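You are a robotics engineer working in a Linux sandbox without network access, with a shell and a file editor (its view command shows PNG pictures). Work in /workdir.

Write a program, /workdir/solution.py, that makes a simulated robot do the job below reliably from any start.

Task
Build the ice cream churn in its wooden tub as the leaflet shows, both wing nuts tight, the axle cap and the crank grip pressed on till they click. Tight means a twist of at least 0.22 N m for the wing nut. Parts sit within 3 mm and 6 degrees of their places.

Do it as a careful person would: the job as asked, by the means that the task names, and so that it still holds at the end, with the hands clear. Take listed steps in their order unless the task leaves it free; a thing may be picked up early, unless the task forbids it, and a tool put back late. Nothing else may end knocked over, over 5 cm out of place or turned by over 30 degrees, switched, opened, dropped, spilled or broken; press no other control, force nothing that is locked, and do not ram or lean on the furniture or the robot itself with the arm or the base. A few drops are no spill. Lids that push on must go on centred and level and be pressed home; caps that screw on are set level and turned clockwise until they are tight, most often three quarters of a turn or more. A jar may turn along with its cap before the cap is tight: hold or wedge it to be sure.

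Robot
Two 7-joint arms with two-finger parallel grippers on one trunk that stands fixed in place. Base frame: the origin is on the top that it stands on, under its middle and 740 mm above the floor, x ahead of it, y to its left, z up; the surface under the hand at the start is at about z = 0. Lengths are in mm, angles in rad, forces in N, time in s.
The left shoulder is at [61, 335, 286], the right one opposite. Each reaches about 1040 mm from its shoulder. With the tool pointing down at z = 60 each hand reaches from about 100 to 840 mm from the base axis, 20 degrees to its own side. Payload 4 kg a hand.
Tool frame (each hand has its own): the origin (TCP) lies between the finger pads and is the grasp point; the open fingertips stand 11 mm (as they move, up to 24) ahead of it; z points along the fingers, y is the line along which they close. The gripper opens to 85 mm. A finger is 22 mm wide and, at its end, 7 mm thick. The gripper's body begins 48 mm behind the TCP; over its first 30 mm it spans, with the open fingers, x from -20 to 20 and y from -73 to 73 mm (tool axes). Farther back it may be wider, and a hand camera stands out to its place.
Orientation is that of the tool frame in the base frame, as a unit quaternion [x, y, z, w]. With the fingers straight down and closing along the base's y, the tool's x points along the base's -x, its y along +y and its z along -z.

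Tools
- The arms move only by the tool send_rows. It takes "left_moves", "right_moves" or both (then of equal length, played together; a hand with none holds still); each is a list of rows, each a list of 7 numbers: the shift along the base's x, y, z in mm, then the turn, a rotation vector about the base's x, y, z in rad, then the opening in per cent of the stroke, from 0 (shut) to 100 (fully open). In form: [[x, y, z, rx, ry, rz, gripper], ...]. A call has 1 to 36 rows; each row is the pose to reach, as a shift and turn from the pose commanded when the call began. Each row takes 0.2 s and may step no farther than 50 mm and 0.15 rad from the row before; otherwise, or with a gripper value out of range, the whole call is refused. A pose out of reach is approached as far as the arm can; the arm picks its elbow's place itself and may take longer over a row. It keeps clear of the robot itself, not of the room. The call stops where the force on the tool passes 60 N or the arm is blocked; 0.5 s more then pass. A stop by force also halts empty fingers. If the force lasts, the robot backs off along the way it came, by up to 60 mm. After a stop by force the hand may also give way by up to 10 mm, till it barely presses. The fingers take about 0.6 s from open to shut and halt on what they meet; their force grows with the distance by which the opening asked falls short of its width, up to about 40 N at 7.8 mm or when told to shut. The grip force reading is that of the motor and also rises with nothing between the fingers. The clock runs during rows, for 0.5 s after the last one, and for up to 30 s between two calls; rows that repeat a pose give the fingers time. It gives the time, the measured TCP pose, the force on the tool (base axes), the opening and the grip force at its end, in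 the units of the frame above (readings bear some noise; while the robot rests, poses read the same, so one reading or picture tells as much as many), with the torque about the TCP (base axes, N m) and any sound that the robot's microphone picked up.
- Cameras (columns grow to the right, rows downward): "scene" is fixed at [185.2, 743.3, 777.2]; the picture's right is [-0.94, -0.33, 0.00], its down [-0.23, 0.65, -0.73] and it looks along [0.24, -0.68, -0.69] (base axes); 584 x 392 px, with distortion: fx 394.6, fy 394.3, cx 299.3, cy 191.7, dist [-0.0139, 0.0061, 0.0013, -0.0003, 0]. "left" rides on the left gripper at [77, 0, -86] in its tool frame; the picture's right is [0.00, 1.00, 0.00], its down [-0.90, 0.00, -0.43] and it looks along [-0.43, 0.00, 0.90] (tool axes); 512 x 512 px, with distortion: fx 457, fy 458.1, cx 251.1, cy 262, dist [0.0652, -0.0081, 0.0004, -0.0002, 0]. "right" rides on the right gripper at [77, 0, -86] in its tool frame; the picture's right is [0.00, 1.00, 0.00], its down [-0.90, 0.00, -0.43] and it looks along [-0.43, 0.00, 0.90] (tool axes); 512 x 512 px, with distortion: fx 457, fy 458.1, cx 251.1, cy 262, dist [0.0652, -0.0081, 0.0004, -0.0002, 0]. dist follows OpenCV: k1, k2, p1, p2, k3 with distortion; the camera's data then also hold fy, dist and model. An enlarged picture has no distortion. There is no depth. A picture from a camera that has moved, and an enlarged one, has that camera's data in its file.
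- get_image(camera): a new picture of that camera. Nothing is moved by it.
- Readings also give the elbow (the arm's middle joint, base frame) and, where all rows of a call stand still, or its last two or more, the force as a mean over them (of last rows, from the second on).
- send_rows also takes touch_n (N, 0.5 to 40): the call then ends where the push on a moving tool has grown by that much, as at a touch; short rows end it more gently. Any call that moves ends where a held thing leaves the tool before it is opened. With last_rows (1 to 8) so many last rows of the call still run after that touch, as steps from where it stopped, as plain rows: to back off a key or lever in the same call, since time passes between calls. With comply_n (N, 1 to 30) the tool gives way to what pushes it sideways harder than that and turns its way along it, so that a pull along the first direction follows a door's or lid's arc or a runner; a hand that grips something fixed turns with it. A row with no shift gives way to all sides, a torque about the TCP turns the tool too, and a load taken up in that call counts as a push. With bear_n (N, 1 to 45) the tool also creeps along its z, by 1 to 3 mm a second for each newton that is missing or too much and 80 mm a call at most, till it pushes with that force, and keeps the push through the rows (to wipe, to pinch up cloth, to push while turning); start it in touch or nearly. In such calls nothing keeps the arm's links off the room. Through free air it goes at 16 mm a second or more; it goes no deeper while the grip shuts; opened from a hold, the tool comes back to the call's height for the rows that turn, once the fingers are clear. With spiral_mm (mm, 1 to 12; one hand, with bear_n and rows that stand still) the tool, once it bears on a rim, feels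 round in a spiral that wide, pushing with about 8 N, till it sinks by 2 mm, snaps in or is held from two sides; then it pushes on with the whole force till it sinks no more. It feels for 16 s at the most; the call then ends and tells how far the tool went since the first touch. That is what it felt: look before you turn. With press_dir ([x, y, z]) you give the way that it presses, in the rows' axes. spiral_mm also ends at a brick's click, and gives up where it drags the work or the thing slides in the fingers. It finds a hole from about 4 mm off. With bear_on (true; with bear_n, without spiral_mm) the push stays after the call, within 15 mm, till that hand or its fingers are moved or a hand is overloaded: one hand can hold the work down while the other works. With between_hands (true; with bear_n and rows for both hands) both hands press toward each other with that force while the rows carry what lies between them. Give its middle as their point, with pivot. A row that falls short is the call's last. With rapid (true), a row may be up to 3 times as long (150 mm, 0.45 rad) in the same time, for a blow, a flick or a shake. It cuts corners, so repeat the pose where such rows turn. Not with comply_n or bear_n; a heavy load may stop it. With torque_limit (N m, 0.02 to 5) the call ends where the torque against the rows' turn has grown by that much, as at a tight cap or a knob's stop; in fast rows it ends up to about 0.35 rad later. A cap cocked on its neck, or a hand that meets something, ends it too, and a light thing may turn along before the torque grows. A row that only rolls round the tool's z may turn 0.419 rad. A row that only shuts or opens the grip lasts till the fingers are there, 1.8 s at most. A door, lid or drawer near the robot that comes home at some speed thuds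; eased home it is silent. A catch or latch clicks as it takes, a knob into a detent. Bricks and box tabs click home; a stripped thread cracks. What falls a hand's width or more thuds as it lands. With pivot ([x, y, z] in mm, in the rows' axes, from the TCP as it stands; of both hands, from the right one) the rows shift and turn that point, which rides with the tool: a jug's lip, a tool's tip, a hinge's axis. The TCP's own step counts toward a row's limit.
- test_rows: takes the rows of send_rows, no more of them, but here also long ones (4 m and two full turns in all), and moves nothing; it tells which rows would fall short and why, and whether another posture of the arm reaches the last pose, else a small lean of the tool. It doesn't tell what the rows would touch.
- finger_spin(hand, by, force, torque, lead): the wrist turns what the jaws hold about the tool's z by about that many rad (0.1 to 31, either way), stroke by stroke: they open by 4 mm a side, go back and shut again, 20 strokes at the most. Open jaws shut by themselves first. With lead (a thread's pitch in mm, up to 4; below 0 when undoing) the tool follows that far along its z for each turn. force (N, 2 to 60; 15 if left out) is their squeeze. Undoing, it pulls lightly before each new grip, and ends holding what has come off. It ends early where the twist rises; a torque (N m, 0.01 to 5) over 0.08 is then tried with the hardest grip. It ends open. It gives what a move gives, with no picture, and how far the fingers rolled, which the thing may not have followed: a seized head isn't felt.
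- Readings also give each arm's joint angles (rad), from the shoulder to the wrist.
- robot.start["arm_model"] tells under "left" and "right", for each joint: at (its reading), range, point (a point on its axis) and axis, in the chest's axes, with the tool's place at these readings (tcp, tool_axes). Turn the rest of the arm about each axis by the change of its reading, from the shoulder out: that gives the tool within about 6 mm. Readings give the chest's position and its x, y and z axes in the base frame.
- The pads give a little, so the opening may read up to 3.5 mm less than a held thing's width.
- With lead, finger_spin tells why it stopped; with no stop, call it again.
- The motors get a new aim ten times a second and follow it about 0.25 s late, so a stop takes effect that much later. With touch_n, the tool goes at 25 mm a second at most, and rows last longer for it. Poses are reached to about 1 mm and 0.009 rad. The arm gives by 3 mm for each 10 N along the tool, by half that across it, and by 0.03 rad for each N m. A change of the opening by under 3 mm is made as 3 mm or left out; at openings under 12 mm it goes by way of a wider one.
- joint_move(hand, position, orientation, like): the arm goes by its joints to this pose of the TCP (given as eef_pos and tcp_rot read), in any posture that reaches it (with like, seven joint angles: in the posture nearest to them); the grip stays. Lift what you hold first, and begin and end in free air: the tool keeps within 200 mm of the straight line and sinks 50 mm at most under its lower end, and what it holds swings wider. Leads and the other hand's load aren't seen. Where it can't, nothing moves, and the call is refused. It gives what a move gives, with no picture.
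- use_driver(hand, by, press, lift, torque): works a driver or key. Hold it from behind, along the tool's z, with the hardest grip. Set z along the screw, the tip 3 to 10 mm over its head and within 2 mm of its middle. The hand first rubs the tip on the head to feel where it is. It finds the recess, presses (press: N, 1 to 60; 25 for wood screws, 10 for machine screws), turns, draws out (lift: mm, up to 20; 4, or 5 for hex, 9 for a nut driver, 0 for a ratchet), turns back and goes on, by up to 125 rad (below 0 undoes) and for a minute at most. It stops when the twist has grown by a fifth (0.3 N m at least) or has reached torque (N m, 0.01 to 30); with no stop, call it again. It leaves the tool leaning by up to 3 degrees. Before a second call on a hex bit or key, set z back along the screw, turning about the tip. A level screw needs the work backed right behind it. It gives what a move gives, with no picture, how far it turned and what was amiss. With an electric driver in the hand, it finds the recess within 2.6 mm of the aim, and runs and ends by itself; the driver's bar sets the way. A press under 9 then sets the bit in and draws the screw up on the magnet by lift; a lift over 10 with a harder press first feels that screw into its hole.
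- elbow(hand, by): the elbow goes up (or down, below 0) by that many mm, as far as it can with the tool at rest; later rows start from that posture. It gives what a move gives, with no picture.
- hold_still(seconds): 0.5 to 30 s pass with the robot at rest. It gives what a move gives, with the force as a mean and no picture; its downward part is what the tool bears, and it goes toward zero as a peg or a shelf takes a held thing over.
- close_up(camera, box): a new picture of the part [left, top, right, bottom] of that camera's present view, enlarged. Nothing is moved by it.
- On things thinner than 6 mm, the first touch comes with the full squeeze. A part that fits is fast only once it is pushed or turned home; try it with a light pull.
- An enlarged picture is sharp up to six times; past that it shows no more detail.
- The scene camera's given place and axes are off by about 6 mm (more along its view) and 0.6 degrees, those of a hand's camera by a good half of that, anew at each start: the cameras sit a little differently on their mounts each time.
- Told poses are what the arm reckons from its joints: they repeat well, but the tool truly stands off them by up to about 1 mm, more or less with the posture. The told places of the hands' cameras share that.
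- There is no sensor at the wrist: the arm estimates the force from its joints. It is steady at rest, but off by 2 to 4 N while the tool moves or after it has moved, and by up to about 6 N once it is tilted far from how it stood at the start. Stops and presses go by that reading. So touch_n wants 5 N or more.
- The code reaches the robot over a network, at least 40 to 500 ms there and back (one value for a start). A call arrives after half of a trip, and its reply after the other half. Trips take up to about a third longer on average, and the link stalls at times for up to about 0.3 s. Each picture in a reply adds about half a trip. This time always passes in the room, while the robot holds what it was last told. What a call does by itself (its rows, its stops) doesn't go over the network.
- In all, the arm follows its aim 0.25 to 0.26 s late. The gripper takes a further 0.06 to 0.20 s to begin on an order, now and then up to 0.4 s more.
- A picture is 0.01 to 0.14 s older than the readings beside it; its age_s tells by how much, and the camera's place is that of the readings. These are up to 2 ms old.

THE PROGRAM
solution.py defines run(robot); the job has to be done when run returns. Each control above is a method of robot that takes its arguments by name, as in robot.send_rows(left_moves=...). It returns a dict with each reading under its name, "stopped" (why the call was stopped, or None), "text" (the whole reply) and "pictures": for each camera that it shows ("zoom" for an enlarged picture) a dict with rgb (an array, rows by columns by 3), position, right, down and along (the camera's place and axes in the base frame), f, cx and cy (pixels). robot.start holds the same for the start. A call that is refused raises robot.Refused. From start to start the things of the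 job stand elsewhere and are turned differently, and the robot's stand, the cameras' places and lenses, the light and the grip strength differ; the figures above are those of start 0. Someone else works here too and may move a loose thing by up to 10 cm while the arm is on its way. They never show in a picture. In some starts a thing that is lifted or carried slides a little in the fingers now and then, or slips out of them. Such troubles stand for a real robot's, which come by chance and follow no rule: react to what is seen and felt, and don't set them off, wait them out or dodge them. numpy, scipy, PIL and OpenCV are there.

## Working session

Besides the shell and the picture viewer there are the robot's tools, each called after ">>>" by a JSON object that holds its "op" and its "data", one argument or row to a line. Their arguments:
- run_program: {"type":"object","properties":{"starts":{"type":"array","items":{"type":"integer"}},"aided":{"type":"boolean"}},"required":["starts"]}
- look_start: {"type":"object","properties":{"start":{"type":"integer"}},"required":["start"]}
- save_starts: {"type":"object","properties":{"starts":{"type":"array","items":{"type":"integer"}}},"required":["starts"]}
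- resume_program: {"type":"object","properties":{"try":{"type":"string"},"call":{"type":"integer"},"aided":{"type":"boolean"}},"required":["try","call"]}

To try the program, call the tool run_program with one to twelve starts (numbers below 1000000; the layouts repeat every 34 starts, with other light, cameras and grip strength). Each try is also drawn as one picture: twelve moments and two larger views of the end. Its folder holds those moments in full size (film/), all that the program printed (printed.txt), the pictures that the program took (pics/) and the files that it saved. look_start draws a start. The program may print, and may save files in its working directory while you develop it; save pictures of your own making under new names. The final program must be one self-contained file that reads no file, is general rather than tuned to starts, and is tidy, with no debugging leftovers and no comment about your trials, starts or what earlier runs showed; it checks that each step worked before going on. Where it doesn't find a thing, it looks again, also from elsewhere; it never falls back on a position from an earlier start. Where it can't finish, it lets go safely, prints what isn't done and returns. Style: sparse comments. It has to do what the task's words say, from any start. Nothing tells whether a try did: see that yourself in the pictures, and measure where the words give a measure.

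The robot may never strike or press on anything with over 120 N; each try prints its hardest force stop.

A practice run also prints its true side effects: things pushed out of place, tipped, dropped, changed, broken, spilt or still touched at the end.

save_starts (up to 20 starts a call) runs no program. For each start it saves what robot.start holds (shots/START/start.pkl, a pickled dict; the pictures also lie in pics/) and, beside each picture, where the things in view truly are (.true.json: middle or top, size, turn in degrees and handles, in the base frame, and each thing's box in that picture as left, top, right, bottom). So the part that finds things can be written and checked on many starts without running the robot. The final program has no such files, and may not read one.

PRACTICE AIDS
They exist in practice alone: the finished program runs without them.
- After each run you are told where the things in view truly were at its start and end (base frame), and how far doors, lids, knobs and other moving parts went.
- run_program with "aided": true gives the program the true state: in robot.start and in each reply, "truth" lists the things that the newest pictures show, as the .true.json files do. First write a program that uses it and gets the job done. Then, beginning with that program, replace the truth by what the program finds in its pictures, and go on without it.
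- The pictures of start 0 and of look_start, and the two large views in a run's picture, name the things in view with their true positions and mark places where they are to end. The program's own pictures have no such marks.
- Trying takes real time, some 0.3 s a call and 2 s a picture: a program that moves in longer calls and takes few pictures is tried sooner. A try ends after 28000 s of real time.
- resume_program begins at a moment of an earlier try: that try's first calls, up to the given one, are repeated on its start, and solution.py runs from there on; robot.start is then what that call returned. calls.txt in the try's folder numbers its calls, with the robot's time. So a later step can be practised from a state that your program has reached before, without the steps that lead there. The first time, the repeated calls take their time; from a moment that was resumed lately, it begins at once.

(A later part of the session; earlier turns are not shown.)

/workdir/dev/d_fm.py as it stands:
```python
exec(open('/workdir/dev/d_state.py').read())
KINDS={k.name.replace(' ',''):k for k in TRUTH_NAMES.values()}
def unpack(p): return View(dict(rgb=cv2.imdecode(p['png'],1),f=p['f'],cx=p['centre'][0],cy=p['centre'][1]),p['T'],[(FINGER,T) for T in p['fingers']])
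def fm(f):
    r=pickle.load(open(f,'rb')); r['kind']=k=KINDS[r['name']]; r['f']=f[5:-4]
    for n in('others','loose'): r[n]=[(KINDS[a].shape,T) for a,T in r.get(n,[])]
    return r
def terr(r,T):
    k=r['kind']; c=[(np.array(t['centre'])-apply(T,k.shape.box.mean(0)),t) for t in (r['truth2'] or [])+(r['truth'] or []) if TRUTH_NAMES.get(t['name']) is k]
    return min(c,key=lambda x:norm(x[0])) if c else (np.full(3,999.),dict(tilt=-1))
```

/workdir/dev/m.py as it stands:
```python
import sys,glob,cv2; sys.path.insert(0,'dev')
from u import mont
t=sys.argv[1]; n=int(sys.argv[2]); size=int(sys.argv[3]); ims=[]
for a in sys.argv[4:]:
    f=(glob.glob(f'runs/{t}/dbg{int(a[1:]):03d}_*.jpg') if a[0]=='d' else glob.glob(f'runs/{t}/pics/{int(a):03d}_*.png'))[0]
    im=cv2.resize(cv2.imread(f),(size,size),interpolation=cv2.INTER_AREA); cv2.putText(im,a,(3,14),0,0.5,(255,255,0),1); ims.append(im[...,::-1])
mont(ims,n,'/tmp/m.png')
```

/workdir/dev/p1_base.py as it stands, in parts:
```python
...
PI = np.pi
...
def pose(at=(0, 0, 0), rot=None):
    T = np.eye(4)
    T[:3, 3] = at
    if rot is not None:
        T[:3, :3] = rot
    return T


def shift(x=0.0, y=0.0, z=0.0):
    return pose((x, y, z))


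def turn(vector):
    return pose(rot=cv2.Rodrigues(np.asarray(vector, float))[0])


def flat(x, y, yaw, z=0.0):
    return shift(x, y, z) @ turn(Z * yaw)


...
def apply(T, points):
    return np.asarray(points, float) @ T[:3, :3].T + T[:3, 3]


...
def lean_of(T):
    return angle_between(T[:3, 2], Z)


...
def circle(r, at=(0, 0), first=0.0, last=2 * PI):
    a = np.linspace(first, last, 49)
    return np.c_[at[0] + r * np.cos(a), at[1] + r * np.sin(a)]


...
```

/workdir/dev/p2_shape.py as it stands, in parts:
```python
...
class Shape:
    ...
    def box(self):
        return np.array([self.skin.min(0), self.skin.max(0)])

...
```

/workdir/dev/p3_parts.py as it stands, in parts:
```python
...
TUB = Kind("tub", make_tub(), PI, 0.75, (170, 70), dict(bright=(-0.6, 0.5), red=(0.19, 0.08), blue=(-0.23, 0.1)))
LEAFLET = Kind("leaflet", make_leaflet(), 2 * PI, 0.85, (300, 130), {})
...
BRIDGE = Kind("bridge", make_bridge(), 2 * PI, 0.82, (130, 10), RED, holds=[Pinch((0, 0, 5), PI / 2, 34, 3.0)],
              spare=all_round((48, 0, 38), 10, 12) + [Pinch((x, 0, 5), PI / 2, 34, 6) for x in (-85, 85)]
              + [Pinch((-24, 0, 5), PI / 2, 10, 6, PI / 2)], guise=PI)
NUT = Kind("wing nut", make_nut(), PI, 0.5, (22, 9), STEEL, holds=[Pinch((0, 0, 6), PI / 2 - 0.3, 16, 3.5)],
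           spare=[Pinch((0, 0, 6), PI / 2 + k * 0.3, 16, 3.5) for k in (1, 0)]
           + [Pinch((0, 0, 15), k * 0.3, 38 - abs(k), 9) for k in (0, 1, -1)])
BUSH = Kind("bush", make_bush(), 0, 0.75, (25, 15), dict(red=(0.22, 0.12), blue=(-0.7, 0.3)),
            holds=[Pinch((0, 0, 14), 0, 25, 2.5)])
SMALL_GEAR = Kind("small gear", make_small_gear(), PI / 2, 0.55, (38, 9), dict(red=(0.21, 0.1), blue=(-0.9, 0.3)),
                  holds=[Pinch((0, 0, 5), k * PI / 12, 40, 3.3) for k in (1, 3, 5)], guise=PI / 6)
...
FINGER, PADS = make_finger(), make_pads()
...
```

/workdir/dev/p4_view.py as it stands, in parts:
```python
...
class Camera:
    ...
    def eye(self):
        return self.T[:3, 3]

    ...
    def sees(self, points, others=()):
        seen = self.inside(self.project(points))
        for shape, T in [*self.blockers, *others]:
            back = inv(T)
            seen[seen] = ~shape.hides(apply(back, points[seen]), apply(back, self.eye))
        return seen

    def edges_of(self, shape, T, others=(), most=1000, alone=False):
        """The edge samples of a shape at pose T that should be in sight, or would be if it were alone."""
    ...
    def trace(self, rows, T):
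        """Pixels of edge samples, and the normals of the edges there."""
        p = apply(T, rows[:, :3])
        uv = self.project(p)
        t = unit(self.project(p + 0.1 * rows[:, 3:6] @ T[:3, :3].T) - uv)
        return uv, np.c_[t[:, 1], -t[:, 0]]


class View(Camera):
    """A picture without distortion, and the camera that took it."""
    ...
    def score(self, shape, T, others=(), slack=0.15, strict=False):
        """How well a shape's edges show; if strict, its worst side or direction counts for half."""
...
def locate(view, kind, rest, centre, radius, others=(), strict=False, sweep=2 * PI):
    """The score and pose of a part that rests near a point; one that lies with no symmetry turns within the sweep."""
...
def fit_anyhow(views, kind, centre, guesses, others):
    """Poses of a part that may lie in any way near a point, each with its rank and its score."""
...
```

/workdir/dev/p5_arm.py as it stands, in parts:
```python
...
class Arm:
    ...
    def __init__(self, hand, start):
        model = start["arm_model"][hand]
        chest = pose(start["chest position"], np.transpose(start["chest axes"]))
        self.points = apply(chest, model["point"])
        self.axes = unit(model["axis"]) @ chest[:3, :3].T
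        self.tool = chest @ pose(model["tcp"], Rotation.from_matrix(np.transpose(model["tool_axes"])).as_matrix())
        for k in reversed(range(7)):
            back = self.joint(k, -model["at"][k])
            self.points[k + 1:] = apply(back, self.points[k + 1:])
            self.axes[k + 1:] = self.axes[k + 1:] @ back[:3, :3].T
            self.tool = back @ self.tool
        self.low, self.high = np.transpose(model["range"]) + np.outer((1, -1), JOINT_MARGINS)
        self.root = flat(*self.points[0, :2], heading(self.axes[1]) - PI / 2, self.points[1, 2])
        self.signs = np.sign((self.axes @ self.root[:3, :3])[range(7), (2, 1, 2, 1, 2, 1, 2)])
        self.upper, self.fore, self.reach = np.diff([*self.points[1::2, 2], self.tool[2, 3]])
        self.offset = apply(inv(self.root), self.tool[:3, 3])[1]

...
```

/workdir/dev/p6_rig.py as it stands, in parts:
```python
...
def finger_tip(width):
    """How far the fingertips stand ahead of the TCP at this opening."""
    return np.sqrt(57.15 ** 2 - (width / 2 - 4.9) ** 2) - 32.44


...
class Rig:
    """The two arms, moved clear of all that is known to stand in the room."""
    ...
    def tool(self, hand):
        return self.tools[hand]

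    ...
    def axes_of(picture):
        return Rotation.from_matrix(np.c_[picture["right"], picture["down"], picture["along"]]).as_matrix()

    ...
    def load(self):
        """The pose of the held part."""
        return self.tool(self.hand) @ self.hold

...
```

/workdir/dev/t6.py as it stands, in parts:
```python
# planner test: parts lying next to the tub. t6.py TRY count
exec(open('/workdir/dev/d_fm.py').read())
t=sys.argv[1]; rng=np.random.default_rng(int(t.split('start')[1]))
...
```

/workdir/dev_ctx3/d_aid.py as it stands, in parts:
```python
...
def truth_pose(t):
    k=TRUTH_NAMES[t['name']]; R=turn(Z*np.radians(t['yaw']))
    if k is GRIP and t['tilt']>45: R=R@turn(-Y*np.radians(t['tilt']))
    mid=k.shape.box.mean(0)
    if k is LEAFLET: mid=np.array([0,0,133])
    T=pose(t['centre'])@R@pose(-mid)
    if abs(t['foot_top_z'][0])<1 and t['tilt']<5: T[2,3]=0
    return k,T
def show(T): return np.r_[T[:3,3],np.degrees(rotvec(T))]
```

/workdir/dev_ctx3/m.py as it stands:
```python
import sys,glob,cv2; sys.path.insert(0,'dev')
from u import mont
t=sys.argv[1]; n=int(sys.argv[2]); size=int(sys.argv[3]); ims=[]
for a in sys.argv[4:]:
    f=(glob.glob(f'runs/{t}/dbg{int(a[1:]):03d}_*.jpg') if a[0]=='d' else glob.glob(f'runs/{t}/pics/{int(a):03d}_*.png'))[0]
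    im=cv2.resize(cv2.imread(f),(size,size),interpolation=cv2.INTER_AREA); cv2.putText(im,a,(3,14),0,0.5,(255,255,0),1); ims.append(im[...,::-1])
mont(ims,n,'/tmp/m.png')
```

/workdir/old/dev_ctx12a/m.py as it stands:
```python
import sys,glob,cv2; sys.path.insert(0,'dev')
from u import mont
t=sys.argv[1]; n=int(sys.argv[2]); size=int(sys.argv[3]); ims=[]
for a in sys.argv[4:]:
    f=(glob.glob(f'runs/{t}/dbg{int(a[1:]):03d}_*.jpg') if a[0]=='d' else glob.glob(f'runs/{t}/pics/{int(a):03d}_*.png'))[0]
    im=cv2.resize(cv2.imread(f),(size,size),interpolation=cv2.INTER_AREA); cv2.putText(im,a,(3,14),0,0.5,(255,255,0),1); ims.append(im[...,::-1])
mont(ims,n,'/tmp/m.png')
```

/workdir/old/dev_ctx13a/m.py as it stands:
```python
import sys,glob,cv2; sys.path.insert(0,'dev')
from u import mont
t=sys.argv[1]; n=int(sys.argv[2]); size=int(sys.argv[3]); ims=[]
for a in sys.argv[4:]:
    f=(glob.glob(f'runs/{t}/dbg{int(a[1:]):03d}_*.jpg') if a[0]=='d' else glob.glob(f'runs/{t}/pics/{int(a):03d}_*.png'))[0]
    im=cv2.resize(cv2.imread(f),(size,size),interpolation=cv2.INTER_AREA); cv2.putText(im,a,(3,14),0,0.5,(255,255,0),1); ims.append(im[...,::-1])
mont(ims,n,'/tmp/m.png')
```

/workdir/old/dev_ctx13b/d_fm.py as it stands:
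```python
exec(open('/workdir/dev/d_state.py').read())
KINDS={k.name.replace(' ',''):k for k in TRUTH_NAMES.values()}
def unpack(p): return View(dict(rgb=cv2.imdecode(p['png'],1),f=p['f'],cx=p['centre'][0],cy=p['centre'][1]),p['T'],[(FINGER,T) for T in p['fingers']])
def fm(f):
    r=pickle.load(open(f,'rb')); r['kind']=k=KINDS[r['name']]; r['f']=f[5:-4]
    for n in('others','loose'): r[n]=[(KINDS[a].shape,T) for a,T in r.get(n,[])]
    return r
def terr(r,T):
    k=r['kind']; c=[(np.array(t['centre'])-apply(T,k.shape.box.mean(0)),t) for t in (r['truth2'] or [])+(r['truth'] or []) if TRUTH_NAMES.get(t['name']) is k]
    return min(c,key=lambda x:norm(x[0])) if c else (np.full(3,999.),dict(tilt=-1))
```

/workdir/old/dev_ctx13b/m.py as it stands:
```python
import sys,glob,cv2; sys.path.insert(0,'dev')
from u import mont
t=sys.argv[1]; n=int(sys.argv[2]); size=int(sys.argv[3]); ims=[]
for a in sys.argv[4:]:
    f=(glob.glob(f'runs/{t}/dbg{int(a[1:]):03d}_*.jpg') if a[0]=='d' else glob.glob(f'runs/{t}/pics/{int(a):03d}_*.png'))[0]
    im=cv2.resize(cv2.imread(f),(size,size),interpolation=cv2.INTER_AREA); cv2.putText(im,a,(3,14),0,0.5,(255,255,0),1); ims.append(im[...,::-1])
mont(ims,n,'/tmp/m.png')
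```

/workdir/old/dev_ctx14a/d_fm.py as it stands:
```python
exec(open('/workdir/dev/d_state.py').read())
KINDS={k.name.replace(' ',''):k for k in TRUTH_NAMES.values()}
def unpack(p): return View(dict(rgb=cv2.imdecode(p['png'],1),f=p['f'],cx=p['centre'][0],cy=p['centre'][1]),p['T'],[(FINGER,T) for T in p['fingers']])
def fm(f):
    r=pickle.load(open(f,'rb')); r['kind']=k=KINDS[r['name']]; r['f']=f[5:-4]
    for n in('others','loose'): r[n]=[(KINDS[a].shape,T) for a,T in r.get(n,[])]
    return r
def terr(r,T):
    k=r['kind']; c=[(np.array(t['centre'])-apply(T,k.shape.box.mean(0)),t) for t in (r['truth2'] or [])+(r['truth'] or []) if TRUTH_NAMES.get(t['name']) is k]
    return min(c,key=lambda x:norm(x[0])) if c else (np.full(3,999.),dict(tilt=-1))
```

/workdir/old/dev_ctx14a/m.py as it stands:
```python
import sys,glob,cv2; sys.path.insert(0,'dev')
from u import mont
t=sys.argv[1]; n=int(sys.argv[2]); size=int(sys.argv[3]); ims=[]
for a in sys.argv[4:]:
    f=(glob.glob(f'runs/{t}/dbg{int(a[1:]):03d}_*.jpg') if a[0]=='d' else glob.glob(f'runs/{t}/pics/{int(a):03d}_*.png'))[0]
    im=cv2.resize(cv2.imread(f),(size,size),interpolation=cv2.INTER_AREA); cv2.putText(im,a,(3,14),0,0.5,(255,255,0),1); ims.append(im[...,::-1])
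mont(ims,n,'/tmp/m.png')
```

View /tmp/m.png

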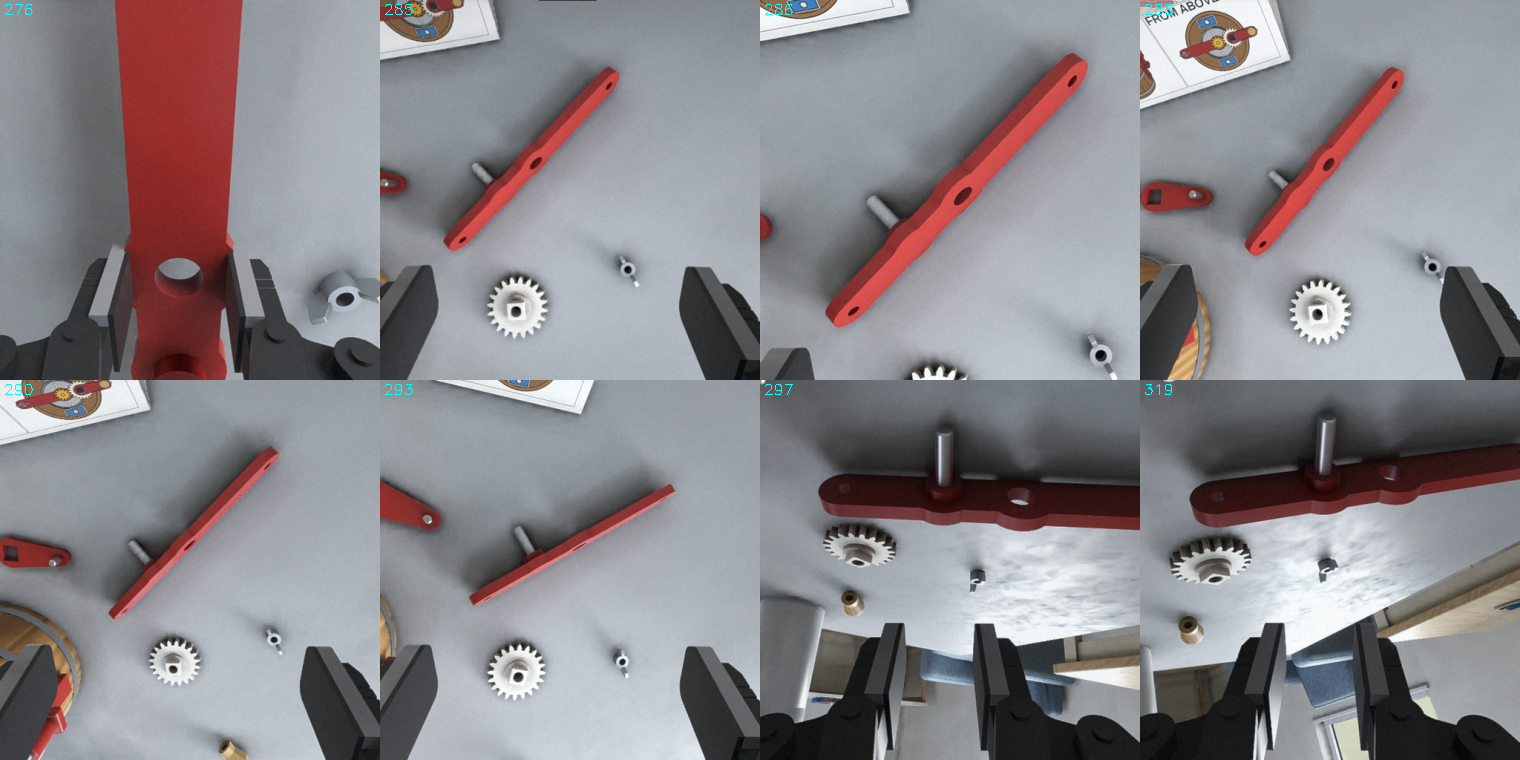

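```bash
cd /workdir; cat dev/d_state.py; cat > dev/d_pic.py <<'E'
exec(open('/workdir/dev/d_fm.py').read())
import json,glob
def picview(t,n,width=85.2,err=np.eye(4)):
    f=glob.glob(f'/workdir/runs/{t}/pics/{n:03d}_*.png')[0]; p=json.load(open(f[:-4]+'.json')); p['rgb']=cv2.imread(f)[...,::-1].copy()
    T=pose(p['position'],Rig.axes_of(p)); mount=pose((77,0,-86),Rotation.from_matrix(np.c_[(0,1,0),(-.9,0,-.43),(-.43,0,.9)]).as_matrix()); tool=T@inv(mount)
    return View(p,T@err,[(FINGER,tool@turn(Z*a)@shift(0,width/2,finger_tip(width))) for a in (0,PI)])
def over(v,items,others=()):
    im=v.rgb.copy()
    for sh,T,col in items:
        rows=v.edges_of(sh,T,others); uv,n=v.trace(rows,T)
        for p in uv: cv2.circle(im,tuple(np.round(p*16).astype(int)),12,col,-1,cv2.LINE_AA,4)
    return im
def showims(ims,cols,size=400):
    ims=[cv2.resize(i,(size,size),interpolation=cv2.INTER_AREA) for i in ims]; ims+=[0*ims[0]]*(-len(ims)%cols)
    cv2.imwrite('/tmp/m.png',np.vstack([np.hstack(ims[k:k+cols]) for k in range(0,len(ims),cols)])[...,::-1])
E
cat > /tmp/a.py <<'E'
exec(open('/workdir/dev/d_pic.py').read())
t='047_start111'
vs=[picview(t,n) for n in (288,290,293)]; c=np.array([490,-360,20.]); k=BRIDGE
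print([round(np.degrees(lean_of(r))) for r in k.rests])
g=[locate(v,k,T,c,12+k.shape.extent/3)[1] for v in vs[:2] for T in k.rests]
fits=sorted(fit_anyhow(vs,k,c,g,[]),key=lambda f:-f[0])
for r,s,T in fits[:8]: print(round(r,1),round(s/k.clarity,2),show(T).round(),round(np.degrees(lean_of(T))),apply(T,k.shape.box.mean(0)).round())
T=fits[0][2]; ims=[over(v,[(k.shape,T,(0,255,0))]) for v in vs]
for n in (297,319):
    v=picview(t,n,26); s,F=locate(v,k,T,apply(T,k.shape.middle),12,[],sweep=0.8); seen=v.sees(apply(T,k.shape.sparse)).mean()
    print(n,s/k.clarity,v.score(k.shape,F)/k.clarity,seen,0.55*min(1,.1+1.5*seen),show(F).round(),v.faint)
    ims.append(over(v,[(k.shape,T,(0,255,0)),(k.shape,F,(255,255,0))]))
showims(ims,3,512)
E
python3 /tmp/a.py
```

```text
import os,types; os.chdir('/workdir'); exec(open('dev/d_data.py').read())
from fake import Fake
def load_state(t,tag):
    S=pickle.load(open(f'runs/{t}/state_{tag}.pkl','rb')); n=int(t.split('start')[1])%34
    robot=Fake(n,types.SimpleNamespace(**globals())); robot.start=S['start']; robot.now=dict(S['start']); robot.arms={h:Arm(h,S['start']) for h in HANDS}
    job=Job(robot); vars(job.rig).update(S['rig']); job.planner.ground=Delaunay(S['ground'])
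    ds=S['things'] if 'kinds' in S else S['things'][:-2]+S['things'][:-3:-1]
    for th,d in zip(job.rig.things,ds): vars(th).update(d)
    return job
[0, 167, 90, 90, 116, 116]
30.2 1.03 [ 475. -362.   22.   56.  111.   83.] 107 [ 494. -347.   15.]
30.2 1.03 [ 475. -362.   22.   56.  111.   83.] 107 [ 494. -347.   15.]
30.2 1.03 [ 475. -362.   22.   56.  111.   83.] 107 [ 494. -347.   15.]
26.6 0.91 [ 475. -362.   23.  -97.   49.  -36.] 106 [ 494. -347.   16.]
26.5 0.91 [ 475. -362.   23.  -97.   49.  -36.] 106 [ 494. -347.   16.]
24.5 0.76 [ 473. -363.   24.   62.  119.   76.] 116 [ 491. -349.   13.]
24.5 0.75 [ 473. -363.   24.   62.  119.   76.] 116 [ 492. -349.   13.]
24.0 0.74 [ 474. -363.   24.   62.  119.   76.] 116 [ 492. -349.   13.]
297 0.9464198226896979 0.9464198226896979 0.8266666666666667 0.55 [ 474. -366.   22.   57.  110.   82.] 0.038928594440221786
319 0.9469724083305139 0.9469724083305139 0.9333333333333333 0.55 [ 474. -364.   22.   57.  110.   82.] 0.0388810932636261
```

View /tmp/m.png

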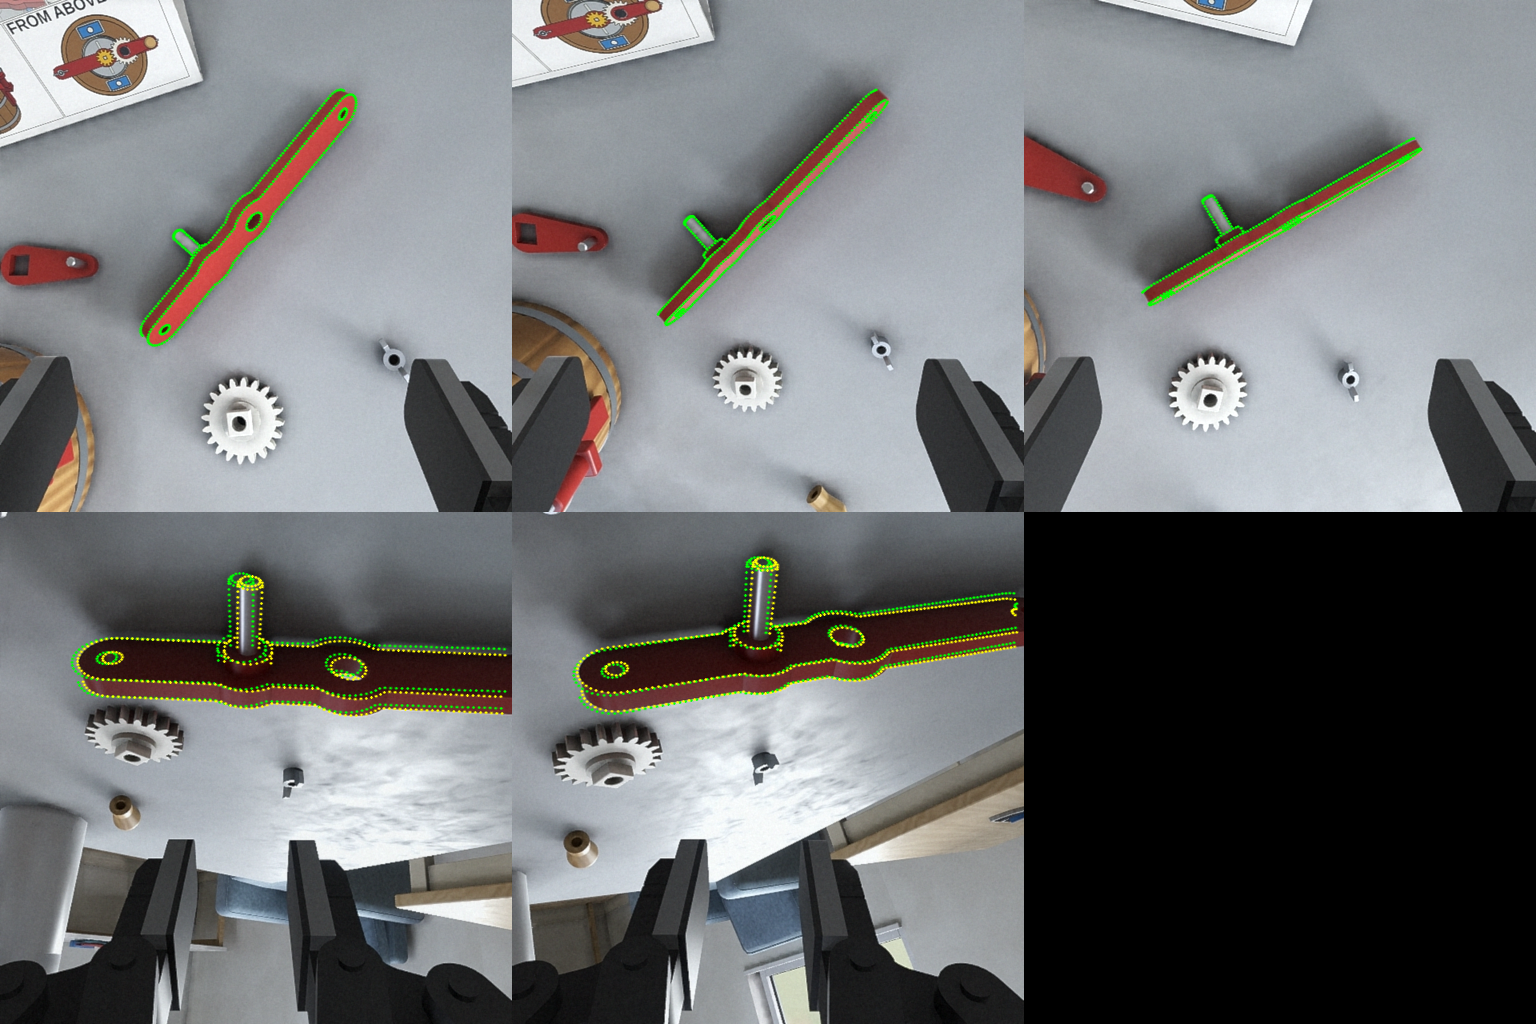

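```bash
cd /workdir; cat >> /tmp/a.py <<'E'
leaf=truth_pose(dict(name='leaflet',yaw=-89,tilt=0,centre=[712,-135,133],foot_top_z=[0,0]))[1]
others=[(LEAFLET.shape,leaf),(TUB.shape,flat(345,-100,-PI/2))]
for r,s,T in fits[:12]:
  for n in (297,):
    v=picview(t,n,26); s,F=locate(v,k,T,apply(T,k.shape.middle),12,others,sweep=0.8); seen=v.sees(apply(T,k.shape.sparse),others).mean()
    print(n,round(r,1),round(np.degrees(lean_of(T))),round(s/k.clarity,2),seen,0.55*min(1,.1+1.5*seen),show(F).round())
T=fits[0][2]
for dz in (-6,-4,-2,0,2,4,6):
    P=shift(z=dz)@T; s,F=locate(v,k,P,apply(P,k.shape.middle),12,others,sweep=0.8); print(dz,round(s/k.clarity,2),show(F).round())
for d in np.random.default_rng(0).normal(0,2,(12,3)):
    P=pose(d*(1,1,0.3))@T; s,F=locate(v,k,P,apply(P,k.shape.middle),12,others,sweep=0.8); print(d.round(),round(s/k.clarity,2),show(F).round())
E
python3 /tmp/a.py | tail -31
```

```text
297 30.2 107 0.82 0.7066666666666667 0.55 [ 474. -365.   22.   57.  110.   82.]
297 30.2 107 0.82 0.7066666666666667 0.55 [ 474. -365.   22.   57.  110.   82.]
297 30.2 107 0.82 0.7066666666666667 0.55 [ 474. -365.   22.   57.  110.   82.]
297 26.6 106 0.55 0.72 0.55 [ 475. -366.   23.  -97.   51.  -37.]
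297 26.5 106 0.55 0.72 0.55 [ 475. -366.   23.  -97.   51.  -37.]
297 24.5 116 0.53 0.6866666666666666 0.55 [ 472. -366.   24.   66.  116.   74.]
297 24.5 116 0.53 0.6933333333333334 0.55 [ 472. -366.   24.   66.  116.   75.]
297 24.0 116 0.53 0.6933333333333334 0.55 [ 472. -366.   24.   66.  116.   74.]
297 17.4 116 0.33 0.74 0.55 [ 475. -369.   24. -109.   47.  -33.]
297 17.4 116 0.33 0.74 0.55 [ 475. -369.   24. -109.   47.  -33.]
297 12.1 94 0.33 0.82 0.55 [ 475. -369.   16.   23.  109.   95.]
297 11.9 100 0.5 0.82 0.55 [ 473. -369.   18.   30.  115.   89.]
-6 0.69 [ 466. -370.   16.   58.  109.   82.]
-4 0.75 [ 469. -369.   18.   58.  109.   82.]
-2 0.79 [ 472. -367.   20.   58.  110.   82.]
0 0.82 [ 474. -365.   22.   57.  110.   82.]
2 0.85 [ 476. -364.   24.   57.  110.   82.]
4 0.81 [ 479. -362.   26.   57.  110.   83.]
6 0.71 [ 481. -361.   28.   57.  110.   83.]
[ 0. -0.  1.] 0.83 [ 474. -365.   22.   57.  110.   82.]
[ 0. -1.  1.] 0.83 [ 474. -365.   22.   57.  110.   82.]
[ 3.  2. -1.] 0.82 [ 474. -366.   22.   57.  110.   82.]
[-3. -1.  0.] 0.82 [ 474. -365.   22.   57.  110.   82.]
[-5. -0. -2.] 0.81 [ 473. -366.   21.   57.  110.   82.]
[-1. -1. -1.] 0.82 [ 474. -366.   22.   57.  110.   82.]
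[ 1.  2. -0.] 0.82 [ 474. -366.   22.   57.  110.   82.]
[ 3. -1.  1.] 0.83 [ 474. -365.   22.   57.  110.   82.]
[ 2.  0. -1.] 0.82 [ 473. -366.   22.   57.  110.   82.]
[-2. -1.  0.] 0.82 [ 474. -365.   22.   57.  110.   82.]
[-2. -0. -0.] 0.82 [ 474. -366.   22.   57.  110.   82.]
[1. 0. 1.] 0.83 [ 474. -365.   22.   57.  110.   82.]
```

```bash
cd /workdir; ls runs/047_start132/pics | grep png | awk -F_ '$1>=400' | tr '\n' ' ' | cut -c1-2600; echo; grep -c . runs/047_start132/calls.txt; ls runs/047_start132/film
```

```text
401_zoom.png 415_left.png 417_left.png 419_left.png 423_zoom.png 425_zoom.png 429_zoom.png 436_left.png 437_zoom.png 438_zoom.png 439_zoom.png 440_zoom.png 442_zoom.png 444_zoom.png 447_zoom.png 450_zoom.png 452_zoom.png 462_left.png 463_zoom.png 464_zoom.png 465_zoom.png 466_zoom.png 468_zoom.png 470_zoom.png 472_zoom.png 475_left.png 476_zoom.png 477_zoom.png 478_zoom.png 479_zoom.png 481_zoom.png 483_zoom.png 485_zoom.png 488_left.png 490_left.png 492_left.png 494_zoom.png 498_zoom.png 500_zoom.png 502_left.png 503_zoom.png 505_zoom.png 506_zoom.png 507_zoom.png 509_zoom.png 511_zoom.png 513_zoom.png 519_right.png 520_zoom.png 521_zoom.png 522_zoom.png 523_zoom.png 526_zoom.png 528_zoom.png 532_zoom.png 538_right.png 539_zoom.png 540_zoom.png 541_zoom.png 542_zoom.png 544_right.png 545_zoom.png 546_zoom.png 547_zoom.png 548_zoom.png 550_zoom.png 555_zoom.png 559_zoom.png 566_left.png 568_left.png 570_left.png 572_zoom.png 577_zoom.png 579_zoom.png 581_left.png 582_zoom.png 583_zoom.png 584_zoom.png 585_zoom.png 589_right.png 590_zoom.png 591_zoom.png 592_zoom.png 593_zoom.png 596_zoom.png 600_zoom.png 602_zoom.png 604_right.png 605_zoom.png 606_zoom.png 607_zoom.png 608_zoom.png 610_zoom.png 615_zoom.png 617_zoom.png 619_right.png 621_right.png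 623_right.png 626_zoom.png 633_zoom.png 635_zoom.png 643_right.png 644_zoom.png 645_zoom.png 646_zoom.png 647_zoom.png 649_zoom.png 651_zoom.png 653_zoom.png 664_right.png 665_zoom.png 666_zoom.png 667_zoom.png 668_zoom.png 670_zoom.png 672_zoom.png 675_zoom.png 682_zoom.png 688_left.png 689_zoom.png 690_zoom.png 691_zoom.png 692_zoom.png 694_left.png 695_zoom.png 696_zoom.png 697_zoom.png 698_zoom.png 700_zoom.png 702_zoom.png 704_zoom.png 707_left.png 709_left.png 711_left.png 713_zoom.png 715_zoom.png 717_zoom.png 719_left.png 720_zoom.png 721_zoom.png 722_zoom.png 723_zoom.png 727_right.png 728_zoom.png 729_zoom.png 730_zoom.png 731_zoom.png 733_right.png 734_zoom.png 735_zoom.png 736_zoom.png 738_zoom.png 740_zoom.png 742_zoom.png 744_zoom.png 746_right.png 747_zoom.png 748_zoom.png 749_zoom.png 750_zoom.png 752_right.png 753_zoom.png 754_zoom.png 755_zoom.png 756_zoom.png 758_zoom.png 760_zoom.png 766_zoom.png 772_left.png 773_zoom.png 774_zoom.png 775_zoom.png 776_zoom.png 778_zoom.png 780_zoom.png 782_zoom.png 785_left.png 786_zoom.png 787_zoom.png 788_zoom.png 789_zoom.png 791_left.png 792_zoom.png 793_zoom.png 794_zoom.png 795_zoom.png 798_zoom.png 803_zoom.png 805_zoom.png 808_zoom.png 817_left.png 818_zoom.png 819_zoom.png 820_zoom.png 821_zoom.png 823_left.png 824_zoom.png 825_zoom.png 826_zoom.png

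915
00_0s.png
01_60s.png
02_109s.png
03_174s.png
04_277s.png
05_433s.png
06_682s.png
07_851s.png
08_1046s.png
09_1300s.png
10_1618s.png
11_1926s.png
```

View /workdir/runs/047_start132/film.png

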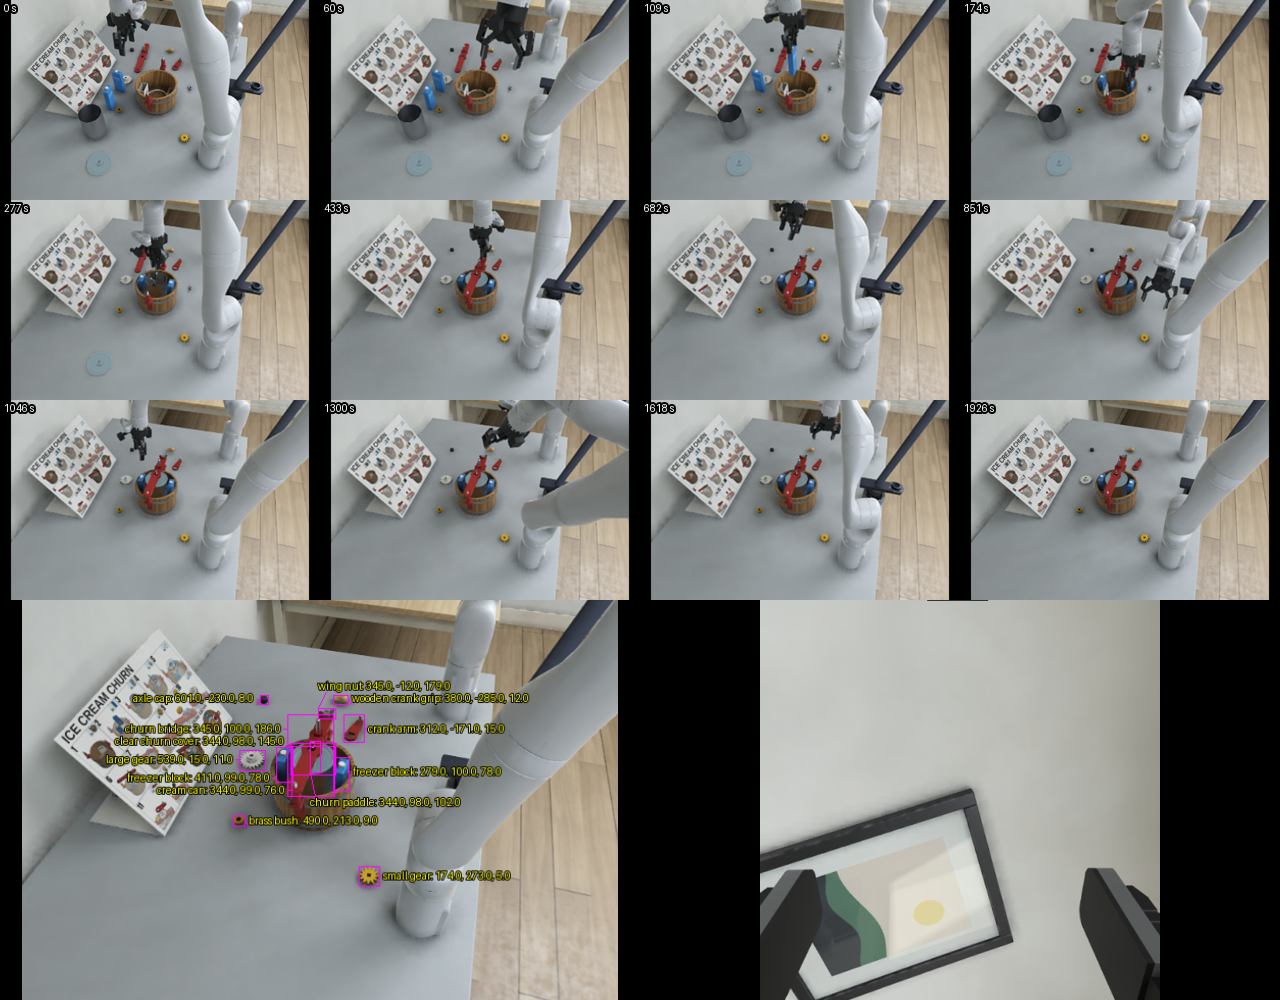

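```bash
cd /workdir; python3 dev/m.py 047_start132 8 190 423 425 429 436 437 440 442 444 447 450 452 462 463 468 470 472 475 481 483 485 488 490 492 494 498 500 502 509 511 513 519 526 528 532 538 544 550 555 559 566; python3 - <<'E'
import json,glob,numpy as np
for n in (423,425,429,436,442,444,447,450,452,462,468,470,472,481,483,485,494,498,500,509,511,513,526,528,532,550,555,559):
    p=json.load(open(glob.glob(f'/workdir/runs/047_start132/pics/{n}_*.json')[0]))
    R=np.c_[p['right'],p['down'],p['along']]; ray=R@[(256-p['cx'])/p['f'],(256-p['cy'])/p['f'],1]; e=np.array(p['position']); print(n,e.round(),(e+ray*(6-e[2])/ray[2]).round()[:2],end='; ')
E
```

```text
423 [468. -77. 222.] [437. -59.]; 425 [ 511. -100.  154.] [437. -61.]; 429 [ 512. -100.  143.] [413. -46.]; 436 [448. -70. 376.] [448. -77.]; 442 [446. -92. 257.] [462. -24.]; 444 [527.  -1. 256.] [461. -24.]; 447 [ 554. -106.  235.] [460. -22.]; 450 [465. -20. 231.] [462. -24.]; 452 [470. -58. 170.] [462. -24.]; 462 [460. -23. 376.] [462. -29.]; 468 [452. -92. 256.] [468. -24.]; 470 [531.  -1. 256.] [465. -25.]; 472 [ 559. -106.  235.] [465. -22.]; 481 [453. -92. 257.] [468. -24.]; 483 [533.  -2. 256.] [466. -24.]; 485 [ 561. -107.  234.] [467. -23.]; 494 [449. -78. 261.] [463.  -9.]; 498 [527.  14. 260.] [460. -10.]; 500 [556. -91. 239.] [459.  -7.]; 509 [566. 196. 257.] [500. 213.]; 511 [480. 282. 255.] [498. 215.]; 513 [616. 332. 204.] [499. 214.]; 526 [252. 268. 260.] [184. 280.]; 528 [266. 376. 237.] [183. 282.]; 532 [158. 158. 238.] [183. 283.]; 550 [253. 302. 261.] [188. 280.]; 555 [161. 156. 239.] [186. 283.]; 559 [271. 374. 239.] [187. 280.]; 
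```

View /tmp/m.png

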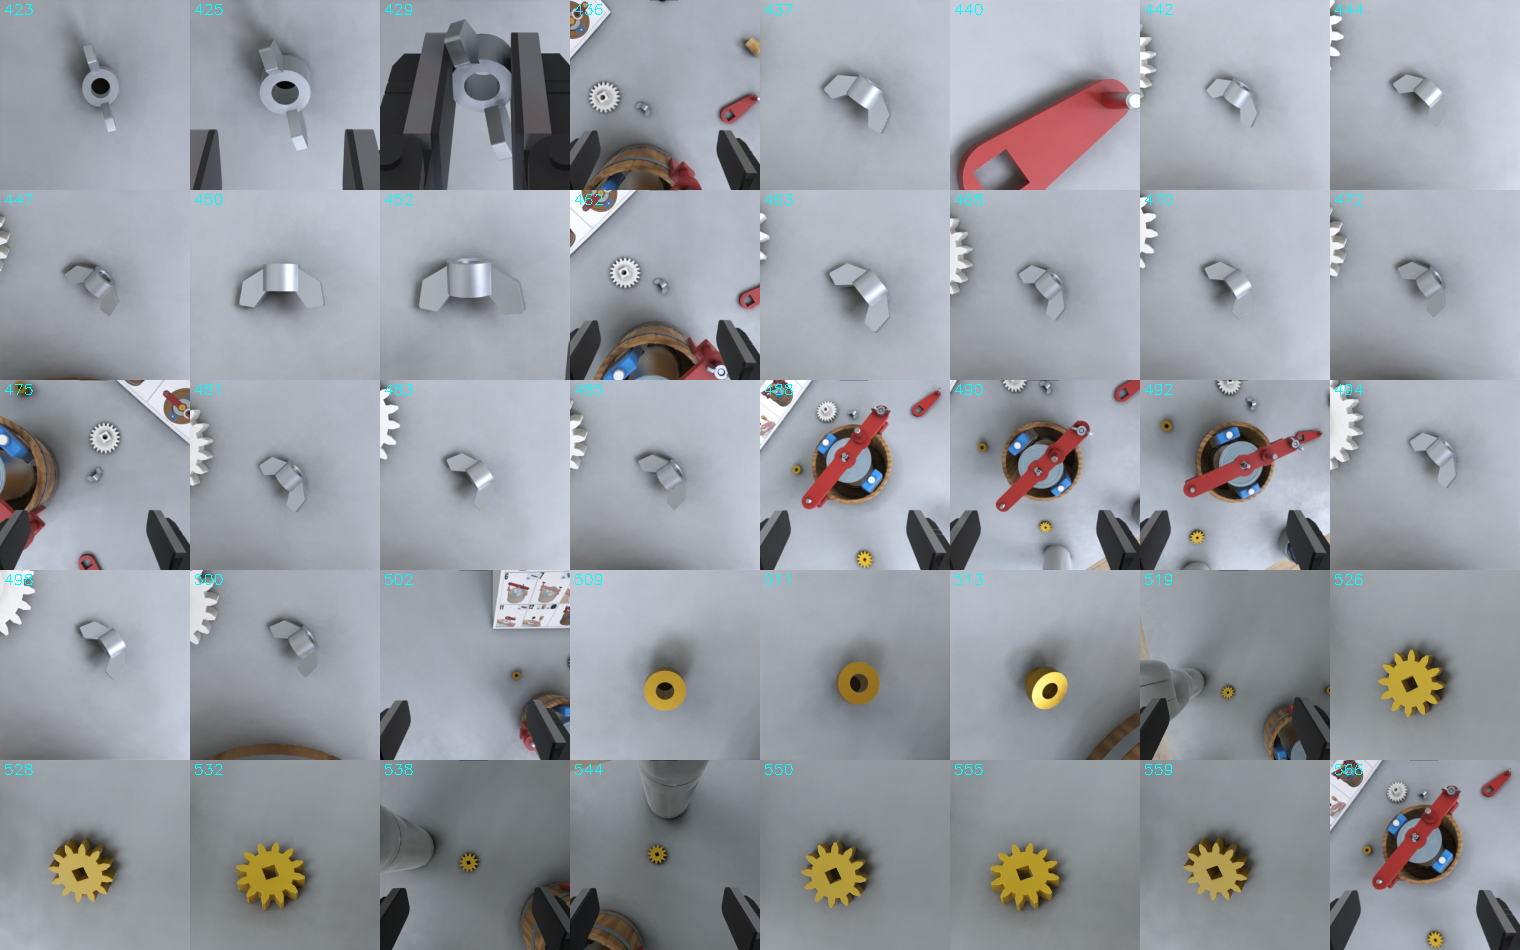

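```bash
cd /workdir; awk '$2>640 && $2<790' runs/047_start132/calls.txt | tr '\n' ';' | sed 's/ s / /g'; cat > /tmp/a.py <<'E'
exec(open('/workdir/dev/d_pic.py').read())
t='047_start132'; k=NUT; ims=[]
print([round(np.degrees(lean_of(r))) for r in k.rests],[show(r).round() for r in k.rests])
for ns,c,others in (((442,444,447),(461,-24,6),[]),((468,470,472),(466,-24,6),[]),((481,483,485),(466,-24,6),[]),((526,528,532),(183,282,6),[(SMALL_GEAR.shape,flat(174,273,np.radians(8)))]),((509,511,513),(499,214,6),[(BUSH.shape,flat(490,213,0))])):
    vs=[picview(t,n) for n in ns]; c=np.array(c,float)
    g=[locate(v,k,T,c,12+k.shape.extent/3,others)[1] for v in vs[:2] for T in k.rests]
    fits=sorted(fit_anyhow(vs,k,c,g,others),key=lambda f:-f[0])
    for r,s,T in fits[:2]: print(ns,round(r,1),round(s/k.clarity,2),show(T).round(),round(np.degrees(lean_of(T))),apply(T,k.shape.box.mean(0)).round())
    ims+=[over(v,[(k.shape,fits[0][2],(0,255,0))],others) for v in vs]
showims(ims,6,260)
E
python3 /tmp/a.py
```

```text
413 640.5 joint_move;414 641.7 send_rows;415 641.8 get_image;416 646.8 close_up;417 647.7 close_up;418 648.6 close_up;419 649.2 close_up;420 651.9 joint_move;421 651.9 close_up;422 654.8 joint_move;423 654.8 close_up;424 657.5 joint_move;425 657.6 close_up;426 681.5 joint_move;427 681.6 get_image;428 686.5 close_up;429 687.3 close_up;430 688.2 close_up;431 689.0 close_up;432 695.0 joint_move;433 695.1 close_up;434 697.9 joint_move;435 698.0 close_up;436 700.7 joint_move;437 700.8 close_up;438 722.0 joint_move;439 722.1 get_image;440 724.7 joint_move;441 724.8 get_image;442 727.2 joint_move;443 727.3 get_image;444 730.3 joint_move;445 730.3 close_up;446 731.6 joint_move;447 734.1 joint_move;448 735.3 joint_move;449 735.3 close_up;450 738.0 joint_move;451 738.1 close_up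;452 758.8 joint_move;453 758.9 get_image;454 763.5 close_up;455 764.2 close_up;456 765.1 close_up;457 765.7 close_up;458 768.8 joint_move;459 768.9 close_up;460 773.8 joint_move;461 773.9 close_up;462 777.4 joint_move;463 777.4 close_up;[0, 180, 43, 90, 43, 90, 130, 108] [array([0., 0., 0., 0., 0., 0.]), array([  0.,   0.,  18.,   0., 180.,   0.]), array([-0., -0.,  5., 17., 40., -1.]), array([  0.,   2.,   8.,  87., -21.,  -4.]), array([  0.,   0.,   5., -17.,  40.,   1.]), array([-0.,  2.,  8., 83., 35.,  7.]), array([   0.,    1.,   13., -129.,  -15.,    7.]), array([  -0.,    0.,   11., -102.,   36.,  -11.])]
(442, 444, 447) 10.2 0.72 [462. -32.   8. -90.   8.  21.] 90 [461. -23.   8.]
(442, 444, 447) 10.2 0.71 [462. -32.   8. -90.   8.  21.] 90 [461. -23.   8.]
(468, 470, 472) 10.3 0.73 [ 465.  -32.    8.  -16. -123. -123.] 90 [465. -23.   8.]
(468, 470, 472) 10.3 0.73 [ 465.  -32.    8.  -16. -123. -123.] 90 [465. -23.   8.]
(481, 483, 485) 9.7 0.69 [465. -32.   8. -88.  18.  12.] 90 [465. -23.   8.]
(481, 483, 485) 9.7 0.69 [465. -32.   8. -88.  18.  12.] 90 [465. -23.   8.]
(526, 528, 532) 6.3 0.56 [ 192.  279.   11.  -78. -111.   61.] 123 [184. 276.   6.]
(526, 528, 532) 5.7 0.43 [195. 272.   8.  65. -76. -76.] 90 [186. 273.   8.]
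(509, 511, 513) 7.0 0.56 [502. 222.   8.  91. -27. -55.] 90 [495. 217.   8.]
(509, 511, 513) 6.9 0.55 [501. 224.   8.  91. -22. -50.] 90 [494. 217.   8.]
```

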